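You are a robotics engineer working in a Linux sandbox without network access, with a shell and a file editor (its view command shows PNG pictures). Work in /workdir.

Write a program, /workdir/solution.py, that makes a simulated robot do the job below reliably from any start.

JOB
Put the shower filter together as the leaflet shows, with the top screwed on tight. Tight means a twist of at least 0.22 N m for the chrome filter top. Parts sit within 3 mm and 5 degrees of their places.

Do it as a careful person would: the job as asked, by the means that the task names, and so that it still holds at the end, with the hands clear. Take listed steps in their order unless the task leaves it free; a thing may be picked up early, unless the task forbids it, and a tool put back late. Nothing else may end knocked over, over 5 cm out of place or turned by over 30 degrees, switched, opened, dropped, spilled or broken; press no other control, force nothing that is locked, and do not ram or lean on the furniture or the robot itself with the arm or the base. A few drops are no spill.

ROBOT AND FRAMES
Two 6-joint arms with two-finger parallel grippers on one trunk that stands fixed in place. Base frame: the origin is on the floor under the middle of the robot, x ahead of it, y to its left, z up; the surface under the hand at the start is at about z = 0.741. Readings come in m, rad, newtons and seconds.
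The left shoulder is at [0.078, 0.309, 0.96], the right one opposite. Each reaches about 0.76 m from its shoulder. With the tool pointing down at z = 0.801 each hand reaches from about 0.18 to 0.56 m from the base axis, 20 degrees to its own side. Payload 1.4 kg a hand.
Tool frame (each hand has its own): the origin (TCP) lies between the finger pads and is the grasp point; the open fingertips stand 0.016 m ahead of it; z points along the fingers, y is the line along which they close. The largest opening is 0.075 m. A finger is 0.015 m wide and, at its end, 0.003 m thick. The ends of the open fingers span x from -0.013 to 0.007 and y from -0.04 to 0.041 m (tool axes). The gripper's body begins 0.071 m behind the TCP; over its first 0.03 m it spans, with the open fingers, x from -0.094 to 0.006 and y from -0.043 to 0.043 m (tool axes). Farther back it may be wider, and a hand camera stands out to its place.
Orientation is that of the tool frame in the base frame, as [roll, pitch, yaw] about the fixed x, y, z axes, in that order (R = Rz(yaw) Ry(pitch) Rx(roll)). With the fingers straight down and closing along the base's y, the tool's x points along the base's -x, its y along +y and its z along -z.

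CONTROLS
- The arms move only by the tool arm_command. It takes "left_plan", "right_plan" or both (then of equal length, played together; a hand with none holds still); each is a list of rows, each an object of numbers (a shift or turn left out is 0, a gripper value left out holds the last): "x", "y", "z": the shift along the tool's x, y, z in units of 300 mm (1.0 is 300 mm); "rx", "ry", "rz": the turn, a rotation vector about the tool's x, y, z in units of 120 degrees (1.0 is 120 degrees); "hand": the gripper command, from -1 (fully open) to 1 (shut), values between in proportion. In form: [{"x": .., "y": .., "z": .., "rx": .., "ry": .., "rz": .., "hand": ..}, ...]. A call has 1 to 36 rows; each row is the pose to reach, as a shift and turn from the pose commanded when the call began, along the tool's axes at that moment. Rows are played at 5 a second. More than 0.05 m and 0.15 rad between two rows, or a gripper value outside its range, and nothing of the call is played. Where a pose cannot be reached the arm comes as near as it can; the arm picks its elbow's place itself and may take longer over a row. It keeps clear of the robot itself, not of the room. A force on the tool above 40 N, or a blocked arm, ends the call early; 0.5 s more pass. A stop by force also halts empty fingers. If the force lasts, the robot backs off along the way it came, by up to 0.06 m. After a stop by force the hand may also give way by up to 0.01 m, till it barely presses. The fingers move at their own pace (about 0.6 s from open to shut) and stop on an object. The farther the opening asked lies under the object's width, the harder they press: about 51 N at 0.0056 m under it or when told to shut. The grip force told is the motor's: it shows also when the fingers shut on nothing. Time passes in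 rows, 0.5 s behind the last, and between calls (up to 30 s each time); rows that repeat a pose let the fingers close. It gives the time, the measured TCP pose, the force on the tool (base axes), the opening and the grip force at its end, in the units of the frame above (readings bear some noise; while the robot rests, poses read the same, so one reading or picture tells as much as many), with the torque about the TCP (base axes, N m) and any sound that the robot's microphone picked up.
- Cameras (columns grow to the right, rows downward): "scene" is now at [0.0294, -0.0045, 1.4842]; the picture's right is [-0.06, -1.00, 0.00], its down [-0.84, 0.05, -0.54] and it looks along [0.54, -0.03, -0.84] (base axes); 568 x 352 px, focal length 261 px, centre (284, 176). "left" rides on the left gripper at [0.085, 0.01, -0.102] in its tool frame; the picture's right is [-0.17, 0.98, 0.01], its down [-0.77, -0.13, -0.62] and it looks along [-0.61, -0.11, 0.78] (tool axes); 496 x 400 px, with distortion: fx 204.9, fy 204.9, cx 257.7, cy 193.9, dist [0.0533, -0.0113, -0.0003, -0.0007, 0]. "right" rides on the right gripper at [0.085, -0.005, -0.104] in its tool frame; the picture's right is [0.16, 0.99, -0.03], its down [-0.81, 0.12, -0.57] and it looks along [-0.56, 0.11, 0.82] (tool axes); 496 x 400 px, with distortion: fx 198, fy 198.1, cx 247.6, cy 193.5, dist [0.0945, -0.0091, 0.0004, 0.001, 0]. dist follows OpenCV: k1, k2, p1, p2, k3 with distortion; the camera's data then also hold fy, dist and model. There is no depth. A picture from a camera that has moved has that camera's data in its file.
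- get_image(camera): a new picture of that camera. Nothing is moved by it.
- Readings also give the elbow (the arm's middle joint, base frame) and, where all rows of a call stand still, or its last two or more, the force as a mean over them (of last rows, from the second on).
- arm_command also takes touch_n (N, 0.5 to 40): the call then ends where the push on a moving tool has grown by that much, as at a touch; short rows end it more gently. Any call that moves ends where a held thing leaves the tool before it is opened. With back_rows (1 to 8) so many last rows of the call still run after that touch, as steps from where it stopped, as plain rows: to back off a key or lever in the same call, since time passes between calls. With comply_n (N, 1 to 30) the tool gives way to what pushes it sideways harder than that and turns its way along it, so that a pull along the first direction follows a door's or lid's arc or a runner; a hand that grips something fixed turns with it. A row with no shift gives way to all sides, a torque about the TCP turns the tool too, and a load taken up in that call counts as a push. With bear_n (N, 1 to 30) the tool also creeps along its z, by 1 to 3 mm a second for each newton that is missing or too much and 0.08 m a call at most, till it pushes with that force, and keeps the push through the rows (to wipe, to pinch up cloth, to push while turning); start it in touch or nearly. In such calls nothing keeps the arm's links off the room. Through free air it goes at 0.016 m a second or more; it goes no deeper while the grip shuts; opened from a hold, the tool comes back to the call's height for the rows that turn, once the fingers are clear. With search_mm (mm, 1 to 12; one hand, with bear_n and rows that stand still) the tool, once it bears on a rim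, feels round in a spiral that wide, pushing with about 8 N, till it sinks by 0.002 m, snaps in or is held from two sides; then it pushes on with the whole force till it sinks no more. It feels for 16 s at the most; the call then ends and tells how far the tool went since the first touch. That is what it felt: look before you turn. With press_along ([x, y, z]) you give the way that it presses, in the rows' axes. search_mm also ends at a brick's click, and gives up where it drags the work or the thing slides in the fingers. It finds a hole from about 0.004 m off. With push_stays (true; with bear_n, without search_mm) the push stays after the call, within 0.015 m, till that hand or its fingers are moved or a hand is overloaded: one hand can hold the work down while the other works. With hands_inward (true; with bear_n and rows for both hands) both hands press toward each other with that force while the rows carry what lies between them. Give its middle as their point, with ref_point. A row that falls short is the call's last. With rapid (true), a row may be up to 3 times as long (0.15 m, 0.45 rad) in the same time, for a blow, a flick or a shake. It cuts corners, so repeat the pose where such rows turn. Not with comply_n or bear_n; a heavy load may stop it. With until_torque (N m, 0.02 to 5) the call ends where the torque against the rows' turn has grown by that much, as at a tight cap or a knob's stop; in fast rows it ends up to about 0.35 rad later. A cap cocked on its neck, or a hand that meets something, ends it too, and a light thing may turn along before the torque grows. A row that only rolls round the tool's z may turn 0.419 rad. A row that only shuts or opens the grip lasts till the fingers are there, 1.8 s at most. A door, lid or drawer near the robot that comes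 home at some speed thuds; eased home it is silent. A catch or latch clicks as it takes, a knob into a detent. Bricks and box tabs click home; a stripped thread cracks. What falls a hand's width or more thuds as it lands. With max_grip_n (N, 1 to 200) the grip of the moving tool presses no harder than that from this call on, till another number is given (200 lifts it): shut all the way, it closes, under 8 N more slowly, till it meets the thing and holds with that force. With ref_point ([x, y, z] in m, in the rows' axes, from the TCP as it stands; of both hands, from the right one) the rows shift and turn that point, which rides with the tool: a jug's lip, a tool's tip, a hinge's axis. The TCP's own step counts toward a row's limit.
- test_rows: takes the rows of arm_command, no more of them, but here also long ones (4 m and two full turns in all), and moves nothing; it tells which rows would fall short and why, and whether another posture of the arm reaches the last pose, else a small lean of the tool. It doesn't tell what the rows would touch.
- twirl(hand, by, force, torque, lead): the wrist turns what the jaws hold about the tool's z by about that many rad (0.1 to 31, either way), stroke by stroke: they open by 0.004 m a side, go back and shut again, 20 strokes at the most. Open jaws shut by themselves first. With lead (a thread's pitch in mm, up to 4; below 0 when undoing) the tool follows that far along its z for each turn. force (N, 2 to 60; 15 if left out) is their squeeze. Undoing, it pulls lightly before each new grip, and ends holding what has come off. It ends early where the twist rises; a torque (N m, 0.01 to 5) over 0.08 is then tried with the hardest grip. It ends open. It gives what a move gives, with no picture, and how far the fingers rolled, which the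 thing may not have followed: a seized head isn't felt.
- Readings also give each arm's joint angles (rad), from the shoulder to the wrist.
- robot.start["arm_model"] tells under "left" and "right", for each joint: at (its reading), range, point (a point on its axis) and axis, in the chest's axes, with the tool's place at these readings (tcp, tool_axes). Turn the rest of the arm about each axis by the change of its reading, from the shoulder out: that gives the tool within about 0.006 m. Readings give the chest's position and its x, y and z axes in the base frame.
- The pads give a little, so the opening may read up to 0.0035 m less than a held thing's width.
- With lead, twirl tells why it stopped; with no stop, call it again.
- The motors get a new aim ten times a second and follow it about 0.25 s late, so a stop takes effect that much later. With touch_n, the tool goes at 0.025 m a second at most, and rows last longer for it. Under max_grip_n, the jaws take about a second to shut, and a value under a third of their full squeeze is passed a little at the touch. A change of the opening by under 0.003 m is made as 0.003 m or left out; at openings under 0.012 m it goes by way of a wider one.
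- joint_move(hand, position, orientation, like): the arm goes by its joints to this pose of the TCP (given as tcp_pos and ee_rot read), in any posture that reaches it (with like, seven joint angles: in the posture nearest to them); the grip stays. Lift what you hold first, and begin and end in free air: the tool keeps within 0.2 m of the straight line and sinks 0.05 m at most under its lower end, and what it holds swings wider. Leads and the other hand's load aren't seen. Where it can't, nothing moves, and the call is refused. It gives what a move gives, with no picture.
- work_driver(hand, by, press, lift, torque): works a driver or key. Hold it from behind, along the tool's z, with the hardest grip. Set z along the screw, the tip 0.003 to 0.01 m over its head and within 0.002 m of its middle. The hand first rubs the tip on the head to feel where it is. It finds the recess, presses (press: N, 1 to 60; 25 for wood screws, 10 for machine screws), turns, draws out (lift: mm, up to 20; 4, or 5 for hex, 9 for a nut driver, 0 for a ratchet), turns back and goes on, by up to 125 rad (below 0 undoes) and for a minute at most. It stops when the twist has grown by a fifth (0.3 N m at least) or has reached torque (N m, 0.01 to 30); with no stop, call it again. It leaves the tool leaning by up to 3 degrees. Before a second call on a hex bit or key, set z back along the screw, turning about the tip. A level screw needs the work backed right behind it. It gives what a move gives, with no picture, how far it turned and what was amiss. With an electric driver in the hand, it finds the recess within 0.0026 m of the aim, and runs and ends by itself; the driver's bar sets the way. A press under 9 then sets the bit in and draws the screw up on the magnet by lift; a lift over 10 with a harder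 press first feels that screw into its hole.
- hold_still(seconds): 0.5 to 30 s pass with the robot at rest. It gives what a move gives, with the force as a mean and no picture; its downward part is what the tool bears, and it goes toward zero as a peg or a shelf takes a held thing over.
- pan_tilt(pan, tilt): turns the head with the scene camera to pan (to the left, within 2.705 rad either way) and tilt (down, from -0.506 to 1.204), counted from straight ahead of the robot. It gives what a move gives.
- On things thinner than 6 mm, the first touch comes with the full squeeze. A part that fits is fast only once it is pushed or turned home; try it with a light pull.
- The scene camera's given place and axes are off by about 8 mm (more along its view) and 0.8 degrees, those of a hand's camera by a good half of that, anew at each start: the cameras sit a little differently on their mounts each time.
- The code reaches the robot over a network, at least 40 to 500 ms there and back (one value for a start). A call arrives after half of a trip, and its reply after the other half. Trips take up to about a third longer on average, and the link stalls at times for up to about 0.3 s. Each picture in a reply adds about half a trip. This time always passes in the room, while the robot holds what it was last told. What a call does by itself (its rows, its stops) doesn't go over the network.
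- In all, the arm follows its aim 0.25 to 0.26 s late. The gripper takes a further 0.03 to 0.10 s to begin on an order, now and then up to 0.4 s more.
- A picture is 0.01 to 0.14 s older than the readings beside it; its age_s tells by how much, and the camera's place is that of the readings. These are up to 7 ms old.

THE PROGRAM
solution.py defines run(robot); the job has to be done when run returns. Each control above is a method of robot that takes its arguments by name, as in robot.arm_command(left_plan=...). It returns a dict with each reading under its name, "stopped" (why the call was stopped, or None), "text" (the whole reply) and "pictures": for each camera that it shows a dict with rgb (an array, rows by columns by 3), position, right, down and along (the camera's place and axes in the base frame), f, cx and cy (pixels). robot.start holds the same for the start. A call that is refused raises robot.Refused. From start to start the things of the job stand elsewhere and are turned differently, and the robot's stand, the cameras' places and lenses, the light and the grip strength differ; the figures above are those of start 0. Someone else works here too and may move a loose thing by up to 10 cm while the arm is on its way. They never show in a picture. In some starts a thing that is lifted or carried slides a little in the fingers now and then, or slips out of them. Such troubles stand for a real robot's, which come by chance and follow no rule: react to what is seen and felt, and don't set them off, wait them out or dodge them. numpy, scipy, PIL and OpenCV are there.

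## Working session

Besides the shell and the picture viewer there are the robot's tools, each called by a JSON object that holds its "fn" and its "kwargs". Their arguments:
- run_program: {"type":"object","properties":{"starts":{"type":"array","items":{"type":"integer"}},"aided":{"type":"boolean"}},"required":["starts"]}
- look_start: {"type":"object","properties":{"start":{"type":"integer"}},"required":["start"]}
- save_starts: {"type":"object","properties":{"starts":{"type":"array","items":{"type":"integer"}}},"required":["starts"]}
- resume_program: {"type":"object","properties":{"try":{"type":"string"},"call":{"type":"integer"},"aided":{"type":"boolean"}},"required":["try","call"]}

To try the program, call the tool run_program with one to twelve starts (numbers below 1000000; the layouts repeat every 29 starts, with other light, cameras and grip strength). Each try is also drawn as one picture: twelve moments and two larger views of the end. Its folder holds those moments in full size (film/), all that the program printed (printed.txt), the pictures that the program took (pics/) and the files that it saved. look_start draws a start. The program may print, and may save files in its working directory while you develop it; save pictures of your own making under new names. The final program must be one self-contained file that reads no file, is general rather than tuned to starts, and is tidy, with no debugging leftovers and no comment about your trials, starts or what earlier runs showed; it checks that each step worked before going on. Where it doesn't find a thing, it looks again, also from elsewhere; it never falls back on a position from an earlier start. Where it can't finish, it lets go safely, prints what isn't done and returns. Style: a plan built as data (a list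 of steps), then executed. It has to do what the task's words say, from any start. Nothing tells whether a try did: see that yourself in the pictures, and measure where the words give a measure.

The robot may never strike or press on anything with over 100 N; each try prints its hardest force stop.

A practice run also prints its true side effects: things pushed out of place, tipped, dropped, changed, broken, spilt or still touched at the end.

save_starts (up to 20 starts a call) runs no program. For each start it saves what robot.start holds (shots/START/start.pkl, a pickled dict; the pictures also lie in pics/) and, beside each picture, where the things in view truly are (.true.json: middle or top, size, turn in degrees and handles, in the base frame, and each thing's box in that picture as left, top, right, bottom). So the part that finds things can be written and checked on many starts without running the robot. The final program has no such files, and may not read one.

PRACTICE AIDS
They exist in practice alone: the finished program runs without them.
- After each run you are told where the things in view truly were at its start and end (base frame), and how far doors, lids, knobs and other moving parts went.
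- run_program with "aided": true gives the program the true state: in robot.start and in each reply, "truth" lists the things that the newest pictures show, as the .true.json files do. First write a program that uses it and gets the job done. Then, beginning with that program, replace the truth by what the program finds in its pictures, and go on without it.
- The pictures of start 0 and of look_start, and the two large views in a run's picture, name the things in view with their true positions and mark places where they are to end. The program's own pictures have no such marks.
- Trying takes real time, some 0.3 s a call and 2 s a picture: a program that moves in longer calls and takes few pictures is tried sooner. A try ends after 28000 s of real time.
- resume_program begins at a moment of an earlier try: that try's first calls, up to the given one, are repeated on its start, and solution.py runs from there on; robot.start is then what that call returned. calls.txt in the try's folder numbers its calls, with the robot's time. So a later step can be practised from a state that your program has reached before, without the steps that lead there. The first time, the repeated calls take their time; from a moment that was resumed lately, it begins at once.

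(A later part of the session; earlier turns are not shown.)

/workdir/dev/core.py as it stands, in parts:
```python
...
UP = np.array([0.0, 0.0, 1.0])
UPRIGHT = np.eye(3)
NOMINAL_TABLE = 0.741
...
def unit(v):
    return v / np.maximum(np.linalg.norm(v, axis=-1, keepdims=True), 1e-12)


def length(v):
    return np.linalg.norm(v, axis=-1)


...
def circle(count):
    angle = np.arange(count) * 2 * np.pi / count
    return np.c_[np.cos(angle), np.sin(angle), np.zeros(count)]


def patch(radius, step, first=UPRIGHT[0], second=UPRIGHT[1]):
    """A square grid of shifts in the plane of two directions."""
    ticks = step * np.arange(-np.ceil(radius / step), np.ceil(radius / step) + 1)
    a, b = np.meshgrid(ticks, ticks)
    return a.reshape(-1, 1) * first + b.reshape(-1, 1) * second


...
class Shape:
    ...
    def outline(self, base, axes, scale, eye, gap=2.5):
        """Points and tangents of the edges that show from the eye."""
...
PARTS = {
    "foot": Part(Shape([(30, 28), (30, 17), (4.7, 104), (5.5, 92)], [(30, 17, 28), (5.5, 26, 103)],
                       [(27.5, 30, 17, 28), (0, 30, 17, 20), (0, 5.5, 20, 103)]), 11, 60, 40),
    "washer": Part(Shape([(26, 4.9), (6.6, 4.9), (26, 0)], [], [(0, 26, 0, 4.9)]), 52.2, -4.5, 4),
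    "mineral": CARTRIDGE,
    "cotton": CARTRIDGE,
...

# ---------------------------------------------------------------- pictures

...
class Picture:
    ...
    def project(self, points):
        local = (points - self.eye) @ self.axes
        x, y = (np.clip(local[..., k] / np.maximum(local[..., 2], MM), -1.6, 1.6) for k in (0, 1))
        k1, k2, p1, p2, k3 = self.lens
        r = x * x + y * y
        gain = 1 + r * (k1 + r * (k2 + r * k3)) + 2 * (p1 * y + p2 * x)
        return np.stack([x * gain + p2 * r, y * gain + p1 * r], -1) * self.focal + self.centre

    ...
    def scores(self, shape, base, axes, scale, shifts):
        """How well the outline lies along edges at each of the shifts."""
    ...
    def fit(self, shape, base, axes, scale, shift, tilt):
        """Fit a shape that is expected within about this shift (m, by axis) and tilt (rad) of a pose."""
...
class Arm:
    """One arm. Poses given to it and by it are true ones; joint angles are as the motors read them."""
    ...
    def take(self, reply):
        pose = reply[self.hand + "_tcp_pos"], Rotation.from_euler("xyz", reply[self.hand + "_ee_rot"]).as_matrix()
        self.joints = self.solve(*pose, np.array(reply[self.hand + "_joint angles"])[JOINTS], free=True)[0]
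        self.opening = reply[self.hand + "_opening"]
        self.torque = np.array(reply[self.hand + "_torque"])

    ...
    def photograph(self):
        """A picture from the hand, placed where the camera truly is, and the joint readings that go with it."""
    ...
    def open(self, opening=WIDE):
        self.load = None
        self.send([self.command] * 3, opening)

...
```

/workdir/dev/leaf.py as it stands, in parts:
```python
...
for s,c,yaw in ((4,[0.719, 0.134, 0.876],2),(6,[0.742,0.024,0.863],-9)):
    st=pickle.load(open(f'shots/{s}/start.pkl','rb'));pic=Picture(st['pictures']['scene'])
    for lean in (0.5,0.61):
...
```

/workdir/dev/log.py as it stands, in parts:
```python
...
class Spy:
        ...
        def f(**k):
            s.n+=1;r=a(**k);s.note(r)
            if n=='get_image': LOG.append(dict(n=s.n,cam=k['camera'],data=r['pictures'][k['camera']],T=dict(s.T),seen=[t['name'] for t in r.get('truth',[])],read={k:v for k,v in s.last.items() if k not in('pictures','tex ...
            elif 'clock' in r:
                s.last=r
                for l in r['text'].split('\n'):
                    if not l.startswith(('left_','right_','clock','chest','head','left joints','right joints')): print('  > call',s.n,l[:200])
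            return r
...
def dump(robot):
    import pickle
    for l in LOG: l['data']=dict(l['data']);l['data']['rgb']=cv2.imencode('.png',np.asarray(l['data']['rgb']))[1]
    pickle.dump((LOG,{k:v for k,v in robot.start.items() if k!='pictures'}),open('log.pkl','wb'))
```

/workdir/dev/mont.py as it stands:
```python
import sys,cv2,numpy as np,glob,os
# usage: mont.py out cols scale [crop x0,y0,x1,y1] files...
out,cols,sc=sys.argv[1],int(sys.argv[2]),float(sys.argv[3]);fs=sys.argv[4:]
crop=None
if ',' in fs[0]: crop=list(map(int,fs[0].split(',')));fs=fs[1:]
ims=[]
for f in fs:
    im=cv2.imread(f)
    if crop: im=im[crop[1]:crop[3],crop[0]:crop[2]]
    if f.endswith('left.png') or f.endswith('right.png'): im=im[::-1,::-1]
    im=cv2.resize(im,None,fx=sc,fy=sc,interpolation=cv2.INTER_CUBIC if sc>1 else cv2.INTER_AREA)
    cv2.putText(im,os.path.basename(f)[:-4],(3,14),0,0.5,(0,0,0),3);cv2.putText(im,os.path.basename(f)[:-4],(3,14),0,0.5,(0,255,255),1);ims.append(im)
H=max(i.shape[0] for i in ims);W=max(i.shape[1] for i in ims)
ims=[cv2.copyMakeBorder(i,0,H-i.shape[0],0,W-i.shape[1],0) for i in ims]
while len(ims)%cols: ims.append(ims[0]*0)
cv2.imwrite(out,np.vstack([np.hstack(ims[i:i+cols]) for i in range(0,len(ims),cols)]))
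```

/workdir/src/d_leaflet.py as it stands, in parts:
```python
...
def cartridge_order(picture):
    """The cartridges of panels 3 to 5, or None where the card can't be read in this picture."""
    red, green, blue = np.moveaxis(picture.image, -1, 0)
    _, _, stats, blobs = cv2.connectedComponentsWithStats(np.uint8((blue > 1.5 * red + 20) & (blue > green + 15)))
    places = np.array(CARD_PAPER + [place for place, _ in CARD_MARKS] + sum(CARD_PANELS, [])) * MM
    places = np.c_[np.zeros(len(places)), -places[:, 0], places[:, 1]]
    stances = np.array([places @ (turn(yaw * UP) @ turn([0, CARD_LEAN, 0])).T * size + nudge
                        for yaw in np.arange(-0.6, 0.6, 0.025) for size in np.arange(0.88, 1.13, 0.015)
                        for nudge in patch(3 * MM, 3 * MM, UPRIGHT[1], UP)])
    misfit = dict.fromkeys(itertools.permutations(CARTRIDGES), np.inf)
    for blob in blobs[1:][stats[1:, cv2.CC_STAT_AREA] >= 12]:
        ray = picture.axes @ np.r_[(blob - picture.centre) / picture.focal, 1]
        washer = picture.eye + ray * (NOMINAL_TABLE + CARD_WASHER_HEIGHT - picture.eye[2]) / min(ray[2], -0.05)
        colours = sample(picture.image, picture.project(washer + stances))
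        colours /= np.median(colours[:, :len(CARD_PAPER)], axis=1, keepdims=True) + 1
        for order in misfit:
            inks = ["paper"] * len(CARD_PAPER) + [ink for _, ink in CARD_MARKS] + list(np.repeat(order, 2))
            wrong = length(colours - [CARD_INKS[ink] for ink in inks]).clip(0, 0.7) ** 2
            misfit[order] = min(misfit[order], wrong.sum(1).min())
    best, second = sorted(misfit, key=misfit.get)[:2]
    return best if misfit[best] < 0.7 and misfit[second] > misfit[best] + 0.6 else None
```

{"fn": "run_program", "kwargs": {"starts": [0,1,2,3,4,5,6,7,8,9,10,11], "aided": true}}

```text
start 0: the program ran to its end; ended at 36 s after 20 calls; force stops 0; side effects: none; picture: runs/021_start0/film.png
truly, at the start (base frame, m): chrome filter foot middle [0.483, -0.078, 0.792], turned -14.0 degrees; blue sealing washer middle [0.426, -0.225, 0.756], turned 79.0 degrees; mineral cartridge middle [0.532, 0.115, 0.757], turned 45.0 degrees; cotton cartridge middle [0.569, 0.185, 0.757], turned -63.0 degrees; carbon cartridge middle [0.591, 0.098, 0.757], turned -172.0 degrees; clear filter shell middle [0.531, -0.222, 0.779], turned 162.0 degrees; chrome filter top middle [0.423, -0.32, 0.765], turned -21.0 degrees; green filter tray middle [0.468, -0.271, 0.747], turned -90.0 degrees
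truly, at the end (base frame, m): chrome filter foot middle [0.483, -0.078, 0.792], turned -14.0 degrees; blue sealing washer middle [0.426, -0.225, 0.756], turned 79.0 degrees; mineral cartridge middle [0.532, 0.115, 0.757], turned 45.0 degrees; cotton cartridge middle [0.569, 0.185, 0.757], turned -63.0 degrees; carbon cartridge middle [0.591, 0.098, 0.757], turned -172.0 degrees; clear filter shell middle [0.531, -0.222, 0.779], turned 162.0 degrees; chrome filter top middle [0.423, -0.32, 0.765], turned -21.0 degrees; green filter tray middle [0.468, -0.271, 0.747], turned -90.0 degrees
('mineral', 'cotton', 'carbon')
left [  6.9513  -4.2874 -16.5085]
right [-5.4496  2.6045  4.8787]

start 1: the program ran to its end; ended at 29 s after 20 calls; force stops 0; side effects: none; picture: runs/021_start1/film.png
truly, at the start (base frame, m): chrome filter foot middle [0.506, 0.047, 0.791], turned 20.0 degrees; blue sealing washer middle [0.44, -0.167, 0.751], turned -58.0 degrees; cotton cartridge middle [0.476, 0.162, 0.753], turned 87.0 degrees; carbon cartridge middle [0.543, 0.197, 0.753], turned -45.0 degrees; mineral cartridge middle [0.451, 0.218, 0.753], turned 73.0 degrees; clear filter shell middle [0.515, -0.147, 0.777], turned 133.0 degrees; chrome filter top middle [0.431, -0.253, 0.761], turned 65.0 degrees; green filter tray middle [0.485, -0.207, 0.742], turned -82.0 degrees; blue cartridge tray middle [0.512, 0.212, 0.742], turned -78.0 degrees
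truly, at the end (base frame, m): chrome filter foot middle [0.506, 0.047, 0.791], turned 20.0 degrees; blue sealing washer middle [0.44, -0.167, 0.751], turned -58.0 degrees; cotton cartridge middle [0.476, 0.162, 0.753], turned 87.0 degrees; carbon cartridge middle [0.543, 0.197, 0.753], turned -45.0 degrees; mineral cartridge middle [0.451, 0.218, 0.753], turned 73.0 degrees; clear filter shell middle [0.515, -0.147, 0.777], turned 133.0 degrees; chrome filter top middle [0.431, -0.253, 0.761], turned 65.0 degrees; green filter tray middle [0.485, -0.207, 0.742], turned -82.0 degrees; blue cartridge tray middle [0.512, 0.212, 0.742], turned -78.0 degrees
('cotton', 'carbon', 'mineral')
left [1.7547 1.3156 4.0891]
right [-5.3968 -4.3191  3.3637]

start 2: the program ran to its end; ended at 34 s after 20 calls; force stops 0; side effects: none; picture: runs/021_start2/film.png
truly, at the start (base frame, m): chrome filter foot middle [0.407, -0.02, 0.788], turned -165.0 degrees; blue sealing washer middle [0.409, -0.213, 0.753], turned 55.0 degrees; carbon cartridge middle [0.574, 0.082, 0.754], turned 78.0 degrees; mineral cartridge middle [0.494, 0.116, 0.754], turned 173.0 degrees; cotton cartridge middle [0.518, 0.057, 0.754], turned -115.0 degrees; clear filter shell middle [0.475, -0.344, 0.775], turned 22.0 degrees; chrome filter top middle [0.378, -0.29, 0.761], turned 121.0 degrees; green filter tray middle [0.435, -0.268, 0.744], turned -106.0 degrees
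truly, at the end (base frame, m): chrome filter foot middle [0.407, -0.02, 0.788], turned -165.0 degrees; blue sealing washer middle [0.409, -0.213, 0.753], turned 55.0 degrees; carbon cartridge middle [0.574, 0.082, 0.754], turned 78.0 degrees; mineral cartridge middle [0.494, 0.116, 0.754], turned 173.0 degrees; cotton cartridge middle [0.518, 0.057, 0.754], turned -115.0 degrees; clear filter shell middle [0.475, -0.344, 0.775], turned 22.0 degrees; chrome filter top middle [0.378, -0.29, 0.761], turned 121.0 degrees; green filter tray middle [0.435, -0.268, 0.744], turned -106.0 degrees
None
left [ 2.5678 -2.8046  0.5452]
right [-3.4981  1.9214  2.271 ]

start 3: the program ran to its end; ended at 34 s after 20 calls; force stops 0; side effects: none; picture: runs/021_start3/film.png
truly, at the start (base frame, m): chrome filter foot middle [0.461, 0.029, 0.799], turned 6.0 degrees; blue sealing washer middle [0.527, -0.159, 0.761], turned 86.0 degrees; carbon cartridge middle [0.545, 0.235, 0.763], turned -12.0 degrees; mineral cartridge middle [0.432, 0.272, 0.763], turned -157.0 degrees; cotton cartridge middle [0.522, 0.305, 0.763], turned -135.0 degrees; clear filter shell middle [0.54, -0.256, 0.786], turned -176.0 degrees; chrome filter top middle [0.631, -0.244, 0.771], turned 128.0 degrees; blue cartridge tray middle [0.494, 0.239, 0.752], turned -74.0 degrees
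truly, at the end (base frame, m): chrome filter foot middle [0.461, 0.029, 0.799], turned 6.0 degrees; blue sealing washer middle [0.527, -0.159, 0.761], turned 86.0 degrees; carbon cartridge middle [0.545, 0.235, 0.763], turned -12.0 degrees; mineral cartridge middle [0.432, 0.272, 0.763], turned -157.0 degrees; cotton cartridge middle [0.522, 0.305, 0.763], turned -135.0 degrees; clear filter shell middle [0.54, -0.256, 0.786], turned -176.0 degrees; chrome filter top middle [0.631, -0.244, 0.771], turned 128.0 degrees; blue cartridge tray middle [0.494, 0.239, 0.752], turned -74.0 degrees; green filter tray middle [0.572, -0.197, 0.752], turned -79.0 degrees
('carbon', 'mineral', 'cotton')
left [-3.5654 -0.0343  5.7351]
right [-0.4247 -0.8366  0.3233]

start 4: the program ran to its end; ended at 31 s after 20 calls; force stops 0; side effects: none; picture: runs/021_start4/film.png
truly, at the start (base frame, m): chrome filter foot middle [0.436, 0.085, 0.798], turned 76.0 degrees; blue sealing washer middle [0.435, -0.03, 0.762], turned -51.0 degrees; mineral cartridge middle [0.421, 0.274, 0.763], turned 37.0 degrees; cotton cartridge middle [0.386, 0.363, 0.763], turned 149.0 degrees; carbon cartridge middle [0.488, 0.348, 0.763], turned 176.0 degrees; clear filter shell middle [0.503, -0.032, 0.785], turned 115.0 degrees; chrome filter top middle [0.551, -0.097, 0.771], turned -16.0 degrees; blue cartridge tray middle [0.431, 0.333, 0.753], turned -64.0 degrees; filter leaflet middle [0.719, 0.134, 0.876], turned -88.0 degrees; green filter tray middle [0.491, -0.063, 0.753], turned -73.0 degrees
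truly, at the end (base frame, m): chrome filter foot middle [0.436, 0.085, 0.798], turned 76.0 degrees; blue sealing washer middle [0.435, -0.03, 0.762], turned -51.0 degrees; mineral cartridge middle [0.421, 0.274, 0.763], turned 37.0 degrees; cotton cartridge middle [0.386, 0.363, 0.763], turned 149.0 degrees; carbon cartridge middle [0.488, 0.348, 0.763], turned 176.0 degrees; clear filter shell middle [0.503, -0.032, 0.785], turned 115.0 degrees; chrome filter top middle [0.551, -0.097, 0.771], turned -16.0 degrees; blue cartridge tray middle [0.431, 0.333, 0.753], turned -64.0 degrees
('mineral', 'cotton', 'carbon')
left [ 5.1973 -1.0962 -6.3068]
right [ 0.3989 -1.6189 -3.8415]

start 5: the program ran to its end; ended at 31 s after 20 calls; force stops 0; side effects: none; picture: runs/021_start5/film.png
truly, at the start (base frame, m): chrome filter foot middle [0.461, -0.041, 0.802], turned 144.0 degrees; blue sealing washer middle [0.478, -0.175, 0.762], turned -119.0 degrees; mineral cartridge middle [0.49, 0.13, 0.764], turned 82.0 degrees; cotton cartridge middle [0.569, 0.12, 0.764], turned -80.0 degrees; carbon cartridge middle [0.577, 0.193, 0.764], turned -118.0 degrees; clear filter shell middle [0.581, -0.208, 0.788], turned 82.0 degrees; chrome filter top middle [0.469, -0.27, 0.772], turned 117.0 degrees; green filter tray middle [0.524, -0.232, 0.753], turned -95.0 degrees
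truly, at the end (base frame, m): chrome filter foot middle [0.461, -0.041, 0.802], turned 144.0 degrees; blue sealing washer middle [0.478, -0.175, 0.762], turned -119.0 degrees; mineral cartridge middle [0.49, 0.13, 0.764], turned 82.0 degrees; cotton cartridge middle [0.569, 0.12, 0.764], turned -80.0 degrees; carbon cartridge middle [0.577, 0.193, 0.764], turned -118.0 degrees; clear filter shell middle [0.581, -0.208, 0.788], turned 82.0 degrees; chrome filter top middle [0.469, -0.27, 0.772], turned 117.0 degrees; green filter tray middle [0.524, -0.232, 0.753], turned -95.0 degrees; blue cartridge tray middle [0.536, 0.186, 0.753], turned -92.0 degrees
None
left [-0.6976 -2.9346  3.733 ]
right [-0.8976 -1.6024 -2.0899]

start 6: the program ran to its end; ended at 29 s after 20 calls; force stops 0; side effects: none; picture: runs/021_start6/film.png
truly, at the start (base frame, m): chrome filter foot middle [0.43, -0.014, 0.786], turned -143.0 degrees; blue sealing washer middle [0.453, -0.177, 0.751], turned -64.0 degrees; mineral cartridge middle [0.459, 0.173, 0.751], turned -120.0 degrees; cotton cartridge middle [0.544, 0.156, 0.751], turned -134.0 degrees; carbon cartridge middle [0.452, 0.103, 0.751], turned 24.0 degrees; clear filter shell middle [0.539, -0.159, 0.773], turned -168.0 degrees; chrome filter top middle [0.466, -0.271, 0.759], turned 52.0 degrees; green filter tray middle [0.5, -0.229, 0.741], turned -89.0 degrees; blue cartridge tray middle [0.493, 0.171, 0.741], turned -82.0 degrees
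truly, at the end (base frame, m): chrome filter foot middle [0.43, -0.014, 0.786], turned -143.0 degrees; blue sealing washer middle [0.453, -0.177, 0.751], turned -64.0 degrees; mineral cartridge middle [0.459, 0.173, 0.751], turned -120.0 degrees; cotton cartridge middle [0.544, 0.156, 0.751], turned -134.0 degrees; carbon cartridge middle [0.452, 0.103, 0.751], turned 24.0 degrees; clear filter shell middle [0.539, -0.159, 0.773], turned -168.0 degrees; chrome filter top middle [0.466, -0.271, 0.759], turned 52.0 degrees; green filter tray middle [0.5, -0.229, 0.741], turned -89.0 degrees; blue cartridge tray middle [0.493, 0.171, 0.741], turned -82.0 degrees
None
left [5.1535 1.6093 1.9232]
right [ 1.2474 -0.6197 -1.0062]

start 7: the program ran to its end; ended at 30 s after 20 calls; force stops 0; side effects: none; picture: runs/021_start7/film.png
truly, at the start (base frame, m): chrome filter foot middle [0.466, 0.031, 0.799], turned 20.0 degrees; blue sealing washer middle [0.524, -0.093, 0.758], turned 81.0 degrees; carbon cartridge middle [0.554, 0.265, 0.76], turned -65.0 degrees; mineral cartridge middle [0.571, 0.207, 0.76], turned 34.0 degrees; cotton cartridge middle [0.503, 0.203, 0.76], turned -79.0 degrees; clear filter shell middle [0.598, -0.195, 0.784], turned -164.0 degrees; chrome filter top middle [0.519, -0.193, 0.769], turned 45.0 degrees; blue cartridge tray middle [0.559, 0.247, 0.749], turned -91.0 degrees
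truly, at the end (base frame, m): chrome filter foot middle [0.466, 0.031, 0.799], turned 20.0 degrees; blue sealing washer middle [0.524, -0.093, 0.758], turned 81.0 degrees; carbon cartridge middle [0.554, 0.265, 0.76], turned -65.0 degrees; mineral cartridge middle [0.571, 0.207, 0.76], turned 34.0 degrees; cotton cartridge middle [0.503, 0.203, 0.76], turned -79.0 degrees; clear filter shell middle [0.598, -0.195, 0.784], turned -164.0 degrees; chrome filter top middle [0.519, -0.193, 0.769], turned 45.0 degrees; blue cartridge tray middle [0.559, 0.247, 0.749], turned -91.0 degrees
('carbon', 'mineral', 'cotton')
left [ 4.3927  1.2783 -5.8408]
right [-0.6184  0.6918  8.0335]

start 8: the program ran to its end; ended at 28 s after 20 calls; force stops 0; side effects: none; picture: runs/021_start8/film.png
truly, at the start (base frame, m): chrome filter foot middle [0.425, -0.063, 0.787], turned -137.0 degrees; blue sealing washer middle [0.464, -0.221, 0.749], turned 77.0 degrees; carbon cartridge middle [0.618, 0.212, 0.751], turned 146.0 degrees; mineral cartridge middle [0.531, 0.196, 0.751], turned -127.0 degrees; cotton cartridge middle [0.557, 0.095, 0.751], turned -48.0 degrees; clear filter shell middle [0.567, -0.256, 0.774], turned -145.0 degrees; chrome filter top middle [0.443, -0.311, 0.759], turned -72.0 degrees; green filter tray middle [0.496, -0.281, 0.74], turned -103.0 degrees
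truly, at the end (base frame, m): chrome filter foot middle [0.425, -0.063, 0.787], turned -137.0 degrees; blue sealing washer middle [0.464, -0.221, 0.749], turned 77.0 degrees; carbon cartridge middle [0.618, 0.212, 0.751], turned 146.0 degrees; mineral cartridge middle [0.531, 0.196, 0.751], turned -127.0 degrees; cotton cartridge middle [0.557, 0.095, 0.751], turned -48.0 degrees; clear filter shell middle [0.567, -0.256, 0.774], turned -145.0 degrees; chrome filter top middle [0.443, -0.311, 0.759], turned -72.0 degrees; green filter tray middle [0.496, -0.281, 0.74], turned -103.0 degrees
('carbon', 'mineral', 'cotton')
left [-0.0302 -2.5645 -1.5311]
right [ 4.5778 -1.5199 -7.5575]

start 9: the program ran to its end; ended at 27 s after 20 calls; force stops 0; side effects: none; picture: runs/021_start9/film.png
truly, at the start (base frame, m): chrome filter foot middle [0.509, 0.121, 0.796], turned -102.0 degrees; blue sealing washer middle [0.496, -0.026, 0.762], turned 78.0 degrees; cotton cartridge middle [0.503, 0.393, 0.762], turned 72.0 degrees; carbon cartridge middle [0.504, 0.281, 0.762], turned -71.0 degrees; mineral cartridge middle [0.547, 0.317, 0.762], turned 33.0 degrees; clear filter shell middle [0.597, 0.001, 0.784], turned 133.0 degrees; chrome filter top middle [0.557, -0.093, 0.77], turned 104.0 degrees; blue cartridge tray middle [0.488, 0.343, 0.753], turned -83.0 degrees
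truly, at the end (base frame, m): chrome filter foot middle [0.509, 0.121, 0.796], turned -102.0 degrees; blue sealing washer middle [0.496, -0.026, 0.762], turned 78.0 degrees; cotton cartridge middle [0.503, 0.393, 0.762], turned 72.0 degrees; carbon cartridge middle [0.504, 0.281, 0.762], turned -71.0 degrees; mineral cartridge middle [0.547, 0.317, 0.762], turned 33.0 degrees; clear filter shell middle [0.597, 0.001, 0.784], turned 133.0 degrees; chrome filter top middle [0.557, -0.093, 0.77], turned 104.0 degrees; blue cartridge tray middle [0.488, 0.343, 0.753], turned -83.0 degrees
None
left [-1.2487  2.8279  0.2738]
right [ 2.2246 -1.0426 -5.1162]

start 10: the program ran to its end; ended at 35 s after 20 calls; force stops 0; side effects: none; picture: runs/021_start10/film.png
truly, at the start (base frame, m): chrome filter foot middle [0.419, -0.071, 0.784], turned 100.0 degrees; blue sealing washer middle [0.464, -0.215, 0.75], turned -117.0 degrees; mineral cartridge middle [0.493, 0.111, 0.75], turned -119.0 degrees; cotton cartridge middle [0.46, 0.163, 0.75], turned 111.0 degrees; carbon cartridge middle [0.558, 0.204, 0.75], turned 104.0 degrees; clear filter shell middle [0.546, -0.258, 0.772], turned 127.0 degrees; chrome filter top middle [0.476, -0.317, 0.758], turned -80.0 degrees; green filter tray middle [0.49, -0.267, 0.741], turned -102.0 degrees
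truly, at the end (base frame, m): chrome filter foot middle [0.419, -0.071, 0.784], turned 100.0 degrees; blue sealing washer middle [0.464, -0.215, 0.75], turned -117.0 degrees; mineral cartridge middle [0.493, 0.111, 0.75], turned -119.0 degrees; cotton cartridge middle [0.46, 0.163, 0.75], turned 111.0 degrees; carbon cartridge middle [0.558, 0.204, 0.75], turned 104.0 degrees; clear filter shell middle [0.546, -0.258, 0.772], turned 127.0 degrees; chrome filter top middle [0.476, -0.317, 0.758], turned -80.0 degrees; green filter tray middle [0.49, -0.267, 0.741], turned -102.0 degrees; blue cartridge tray middle [0.516, 0.138, 0.741], turned -83.0 degrees
None
left [-3.9899 -2.5891 -0.1647]
right [-0.5601 -2.8955 -1.2131]

start 11: the program ran to its end; ended at 27 s after 20 calls; force stops 0; side effects: none; picture: runs/021_start11/film.png
truly, at the start (base frame, m): chrome filter foot middle [0.515, -0.092, 0.798], turned 48.0 degrees; blue sealing washer middle [0.547, -0.25, 0.761], turned -56.0 degrees; mineral cartridge middle [0.564, 0.169, 0.762], turned 81.0 degrees; cotton cartridge middle [0.604, 0.125, 0.762], turned 160.0 degrees; carbon cartridge middle [0.527, 0.078, 0.762], turned 165.0 degrees; clear filter shell middle [0.612, -0.228, 0.785], turned -143.0 degrees; chrome filter top middle [0.565, -0.326, 0.77], turned -142.0 degrees
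truly, at the end (base frame, m): chrome filter foot middle [0.515, -0.092, 0.798], turned 48.0 degrees; blue sealing washer middle [0.547, -0.25, 0.761], turned -56.0 degrees; mineral cartridge middle [0.564, 0.169, 0.762], turned 81.0 degrees; cotton cartridge middle [0.604, 0.125, 0.762], turned 160.0 degrees; carbon cartridge middle [0.527, 0.078, 0.762], turned 165.0 degrees; clear filter shell middle [0.612, -0.228, 0.785], turned -143.0 degrees; chrome filter top middle [0.565, -0.326, 0.77], turned -142.0 degrees; green filter tray middle [0.601, -0.283, 0.752], turned -76.0 degrees
('mineral', 'cotton', 'carbon')
left [ 4.2862 -3.0772 -4.8143]
right [ 6.2328  0.6435 -1.698 ]
```

```bash
cd /workdir; ls runs/021_start0/pics; python3 dev/mont.py view/a.png 3 1 runs/021_start{2,5,6,9,10,0}/pics/*1_scene.png
```

```text
000_left.json
000_left.png
000_right.json
000_right.png
000_scene.json
000_scene.png
007_scene.json
007_scene.png
009_left.json
009_left.png
012_left.json
012_left.png
014_left.json
014_left.png
018_right.json
018_right.png
021_right.json
021_right.png
023_right.json
023_right.png[ WARN:0@0.009] global loadsave.cpp:275 findDecoder imread_('runs/021_start2/pics/*1_scene.png'): can't open/read file: check file path/integrity
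Traceback (most recent call last):
  File "/workdir/dev/mont.py", line 11, in <module>
    im=cv2.resize(im,None,fx=sc,fy=sc,interpolation=cv2.INTER_CUBIC if sc>1 else cv2.INTER_AREA)
cv2.error: OpenCV(4.12.0) /io/opencv/modules/imgproc/src/resize.cpp:4208: error: (-215:Assertion failed) !ssize.empty() in function 'resize'
```

View /workdir/view/a.png

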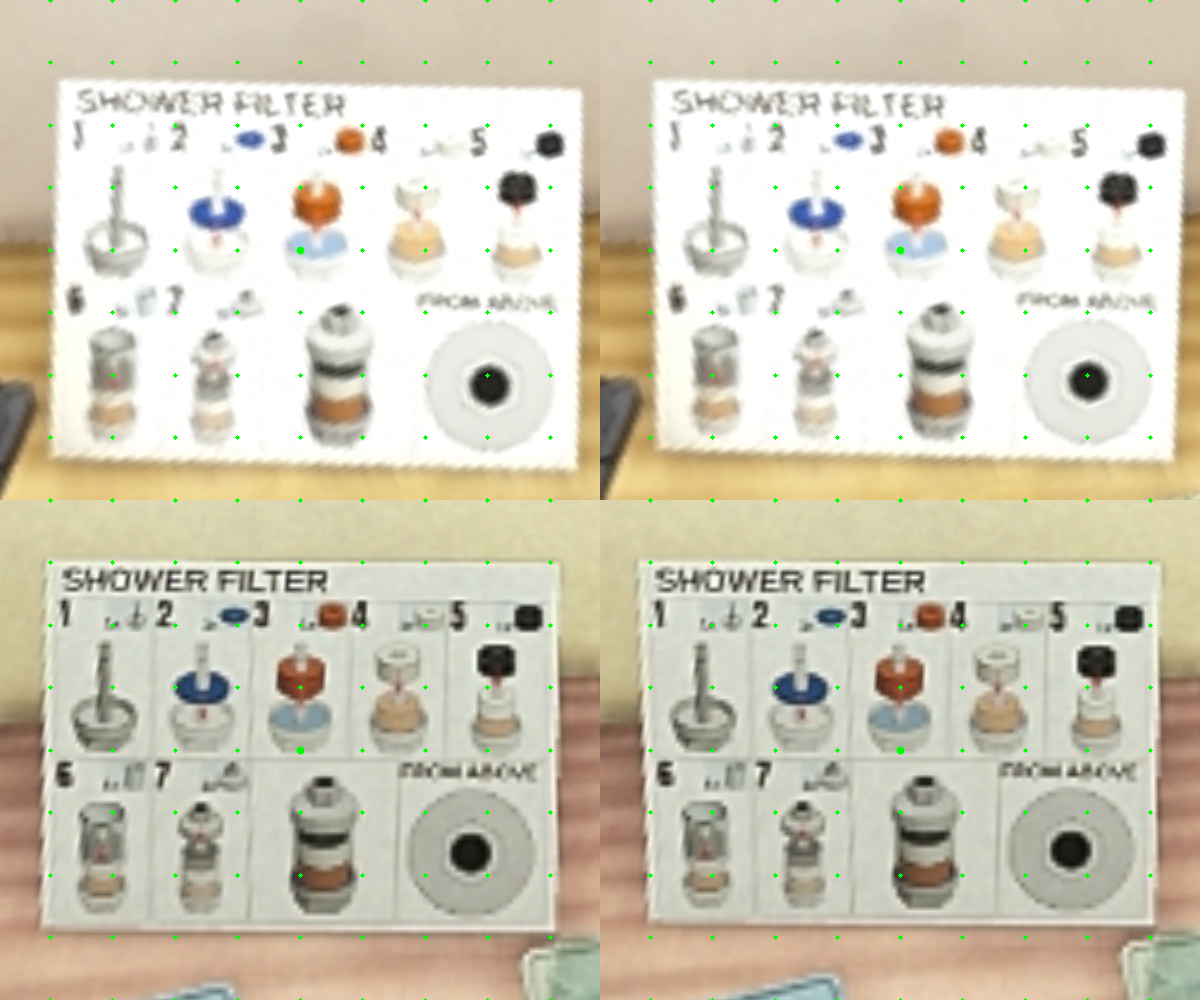

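```bash
cd /workdir; python3 dev/mont.py view/a.png 3 1 $(for s in 2 5 6 9 10 0; do ls runs/021_start$s/pics/*_scene.png | tail -1; done)
```

```text
(no output)
```

View /workdir/view/a.png

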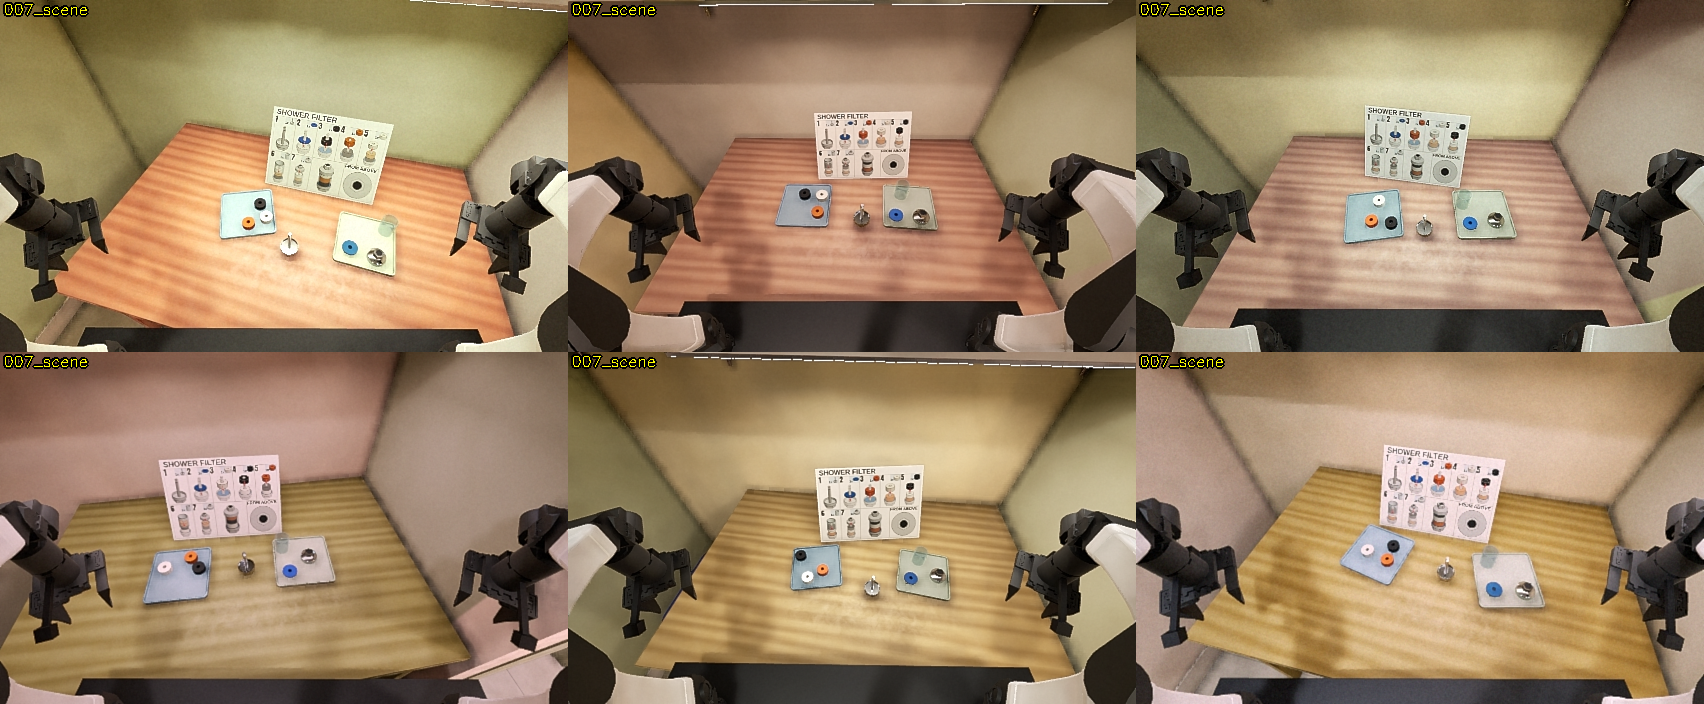

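```bash
cd /workdir; export OMP_NUM_THREADS=1 OPENBLAS_NUM_THREADS=1
python3 - <<'E'
s=open('src/d_leaflet.py').read()
s=s.replace("""    red, green, blue = np.moveaxis(picture.image, -1, 0)
    _, _, stats, blobs = cv2.connectedComponentsWithStats(np.uint8((blue > 1.5 * red + 20) & (blue > green + 15)))
""","""    around = cv2.medianBlur(np.uint8(picture.image), 21)
    red, green, blue = np.moveaxis((picture.image + 10) / (around + 10.0), -1, 0)
    _, _, stats, blobs = cv2.connectedComponentsWithStats(np.uint8((blue > 1.5 * red) & (blue > 1.2 * green)))
""").replace(">= 12]",">= 10]")
open('src/d_leaflet.py','w').write(s)
E
cat src/[a-e]_*.py > dev/core.py
cat > dev/tleaf.py <<'E'
import sys,pickle,glob,time
src=open('dev/core.py').read().replace("    return best if misfit","    print(np.round([misfit[best],misfit[second]],2),''.join(b[:2] for b in best),end=' ')\n    return best if misfit");exec(src)
for s in range(29):
    t=time.time();print(s,cartridge_order(Picture(pickle.load(open(f'shots/{s}/start.pkl','rb'))['pictures']['scene'])) is not None,round(time.time()-t,1),end=' | ' if s%3<2 else '\n')
print()
for s in range(12):
    L,_=pickle.load(open(f'runs/021_start{s}/log.pkl','rb'));d=L[0]['data'];d['rgb']=cv2.imdecode(d['rgb'],1)
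    t=time.time();print(s,cartridge_order(Picture(d)) is not None,round(time.time()-t,1),end=' | ' if s%3<2 else '\n')
E
python3 dev/tleaf.py
python3 dev/mont.py view/a.png 3 1 $(ls runs/021_start0/pics/*_{left,right}.png | grep -v 000_)
```

```text
[1.06 1.79] micoca 0 False 0.5 | [0.25 1.26] cocami 1 True 0.4 | [1.21 1.61] micoca 2 False 0.3
[0.05 1.36] camico 3 True 0.4 | [0.11 1.17] micoca 4 True 0.4 | [0.15 1.01] micoca 5 True 0.3
[0.13 1.05] micoca 6 True 0.2 | [0.07 1.41] camico 7 True 0.3 | [0.11 1.16] camico 8 True 0.4
[0.11 1.25] cocami 9 True 0.4 | [0.16 0.98] micoca 10 True 0.3 | [0.09 1.09] micoca 11 True 0.5
[0.23 1.53] cocami 12 True 0.3 | [0.14 1.35] camico 13 True 0.4 | [0.11 1.04] micoca 14 True 0.3
[0.09 1.08] cocami 15 True 0.2 | [0.19 1.35] cocami 16 True 0.3 | [0.11 1.41] camico 17 True 0.5
[0.27 1.25] micoca 18 True 0.4 | [0.14 1.06] micoca 19 True 0.3 | [0.09 1.51] camico 20 True 0.4
[0.09 1.31] camico 21 True 0.7 | [0.33 1.45] micoca 22 True 0.2 | [0.09 1.37] camico 23 True 0.4
[0.07 1.24] cocami 24 True 0.3 | [2.77 2.97] micoca 25 False 0.3 | [0.07 1.42] camico 26 True 0.5
[0.18 1.32] cocami 27 True 0.4 | [0.1  1.03] micoca 28 True 0.8 | 
[0.09 1.25] micoca 0 True 0.5 | [0.08 1.3 ] cocami 1 True 0.4 | [0.1  1.43] camico 2 True 0.4
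[0.06 1.38] camico 3 True 0.4 | [0.36 1.44] micoca 4 True 0.4 | [0.17 1.08] micoca 5 True 0.3
[0.27 1.13] micoca 6 True 0.2 | [0.18 1.45] camico 7 True 0.3 | [0.11 1.22] camico 8 True 0.3
[0.17 1.31] cocami 9 True 0.4 | [0.22 1.03] micoca 10 True 0.6 | [0.09 1.08] micoca 11 True 0.5
```

View /workdir/view/a.png

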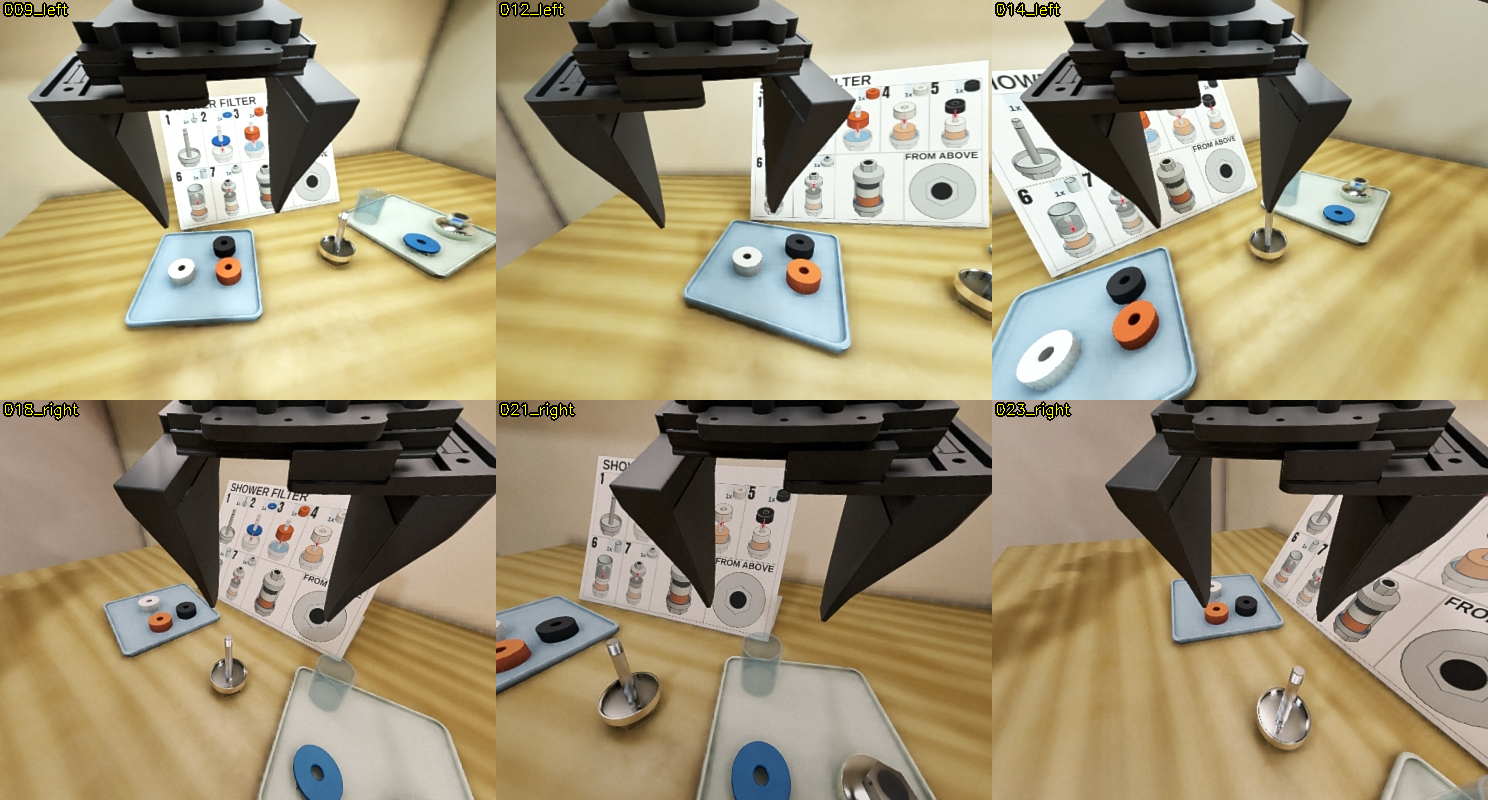

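```bash
cd /workdir; export OMP_NUM_THREADS=1 OPENBLAS_NUM_THREADS=1
cat > dev/off.py <<'E'
# offline replay helpers
import pickle,time,sys,glob
np.set_printoptions(precision=3, suppress=True, linewidth=190)
class Fake:
    def __init__(s,start): s.start=start
    def get_image(s,camera): return {'pictures':{camera:s.data}}
def load(f):
    L,start=pickle.load(open(f,'rb'))
    for l in L:
        if 'data' in l: l['data']['rgb']=cv2.imdecode(l['data']['rgb'],1)
    return L,Fake(start)
def shot(arm,l):
    arm.take(l['read']);arm.robot.data=l['data'];return arm.photograph()
def truth(L):
    T={}
    for l in L[::-1]: T.update(l.get('T',{}))
    return T
def tbase(t): return np.array(t['centre'])-UP*t['size'][2]/2
def draw(pic,items,z=2):
    im=cv2.resize(np.uint8(pic.image*(0.6+0.4*pic.clear[...,None]))[...,::-1],None,fx=z,fy=z,interpolation=cv2.INTER_CUBIC)
    for shape,base,axes,s,col in items:
        for p in pic.project(shape.outline(base,axes,s,pic.eye)[0]): cv2.circle(im,tuple(int(v) for v in ((p+0.5)*z-0.5).round()),0 if z<3 else 1,col,-1)
    return im[::-1,::-1].copy()
E
cat > dev/ts1.py <<'E'
exec(open('dev/core.py').read());exec(open('dev/off.py').read())
TILE=0.05
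def search(picture,shape,scale,z0,levels):
    found=[]
    for tile in np.array([0.5,0,z0])+patch(0.45,TILE):
        if not 0.33<tile[0]<0.68: continue
        px=picture.project(tile[None])[0]
        if (px<-20).any() or (px>np.array([516,420])).any(): continue
        ray=tile-picture.eye
        if length(ray)>0.52: continue
        shifts=patch(TILE/2,1.6*length(ray)/picture.focal[0]);c=[]
        for dz in levels:
            base=tile+ray*dz
            sc=picture.scores(shape,base,UPRIGHT,scale,shifts);c.append((sc.max(),base+shifts[sc.argmax()]))
        found.append(max(c,key=lambda f:f[0]))
    found.sort(key=lambda f:-f[0]);return found
R=[]
for s in range(12):
    L,rb=load(f'runs/021_start{s}/log.pkl');T=truth(L);A={h:Arm(rb,h) for h in('left','right')}
    for i,l in enumerate(L[1:]):
        p=shot(A[l['cam']],l);t=time.time()
        white=np.percentile(p.image[p.clear>0],97,axis=0)
        for name in ('washer','mineral','foot','top','shell'):
            sh=PARTS[name].shape;got=[]
            for sc,b in search(p,sh,1.02,NOMINAL_TABLE+0.006,np.arange(-0.15,0.16,0.05))[:7]:
                if any(length(p.project(b[None])-p.project(g[None]))<8 for g in got): continue
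                got.append(b);m=p.fit(sh,b,UPRIGHT,1.02,0.02,0.07)
                sc2=p.scores(sh,m.base,m.axes,1.02,np.zeros((1,3)))[0]
                d={k:length(unit(tbase(v)-p.eye)-unit(m.base-p.eye)) for k,v in T.items() if k!='leaflet'}
                k=min(d,key=d.get)
                R.append(dict(s=s,i=i,name=name,sc=sc,sc2=sc2,m=m,near=k,d=d[k],white=white))
    print(s,time.time()-t,flush=True)
pickle.dump([{**r,'m':vars(r['m'])} for r in R],open('dev/cand.pkl','wb'))
E
time python3 dev/ts1.py
```

```text
0 5.072828531265259
1 4.797208309173584
2 4.582365036010742
3 3.747896432876587
4 6.287330627441406
5 5.036933898925781
6 6.2406511306762695
7 4.880741596221924
8 3.8980181217193604
9 5.995728492736816
10 3.634284734725952
11 4.701701641082764
real	5m51.374s
user	5m51.179s
sys	0m0.576s
```

```bash
cd /workdir; export OMP_NUM_THREADS=1 OPENBLAS_NUM_THREADS=1
cat > dev/ts2.py <<'E'
exec(open('dev/core.py').read());exec(open('dev/off.py').read())
R=pickle.load(open('dev/cand.pkl','rb'))
P={}
for s in range(12):
    L,rb=load(f'runs/021_start{s}/log.pkl');T=truth(L);A={h:Arm(rb,h) for h in('left','right')}
    for i,l in enumerate(L[1:]): P[s,i]=shot(A[l['cam']],l)
name=sys.argv[1];n0=int(sys.argv[2])
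C=sorted([r for r in R if r['name']==name],key=lambda r:-r['sc2'])[n0:n0+96]
ims=[]
for r in C:
    p=P[r['s'],r['i']];m=r['m'];sh=PARTS[name].shape
    px=p.project(sh.outline(m['base'],m['axes'],1.02,p.eye)[0]);c=(px.max(0)+px.min(0))/2;w=(px.max(0)-px.min(0)).max()*1.3
    k=120/w;M=np.array([[-k,0,60+k*c[0]],[0,-k,60+k*c[1]]])
    im=cv2.warpAffine(np.uint8(p.image)[...,::-1],M,(120,120),flags=cv2.INTER_CUBIC)
    for q in px[::2]@M[:,:2].T+M[:,2]: cv2.circle(im,tuple(int(v) for v in q.round()),0,(0,255,0))
    t=f"{r['sc2']*100:.0f} {m['support']*100:.0f}";cv2.putText(im,t,(1,11),0,0.42,(0,0,0),3);cv2.putText(im,t,(1,11),0,0.42,(0,255,255),1);ims.append(im)
while len(ims)%12: ims.append(ims[0]*0)
cv2.imwrite(f'view/{name}.png',np.vstack([np.hstack(ims[i:i+12]) for i in range(0,len(ims),12)]))
E
python3 dev/ts2.py top 0 & python3 dev/ts2.py shell 0; wait;  python3 dev/ts2.py foot 0
```

```text
(no output)
```

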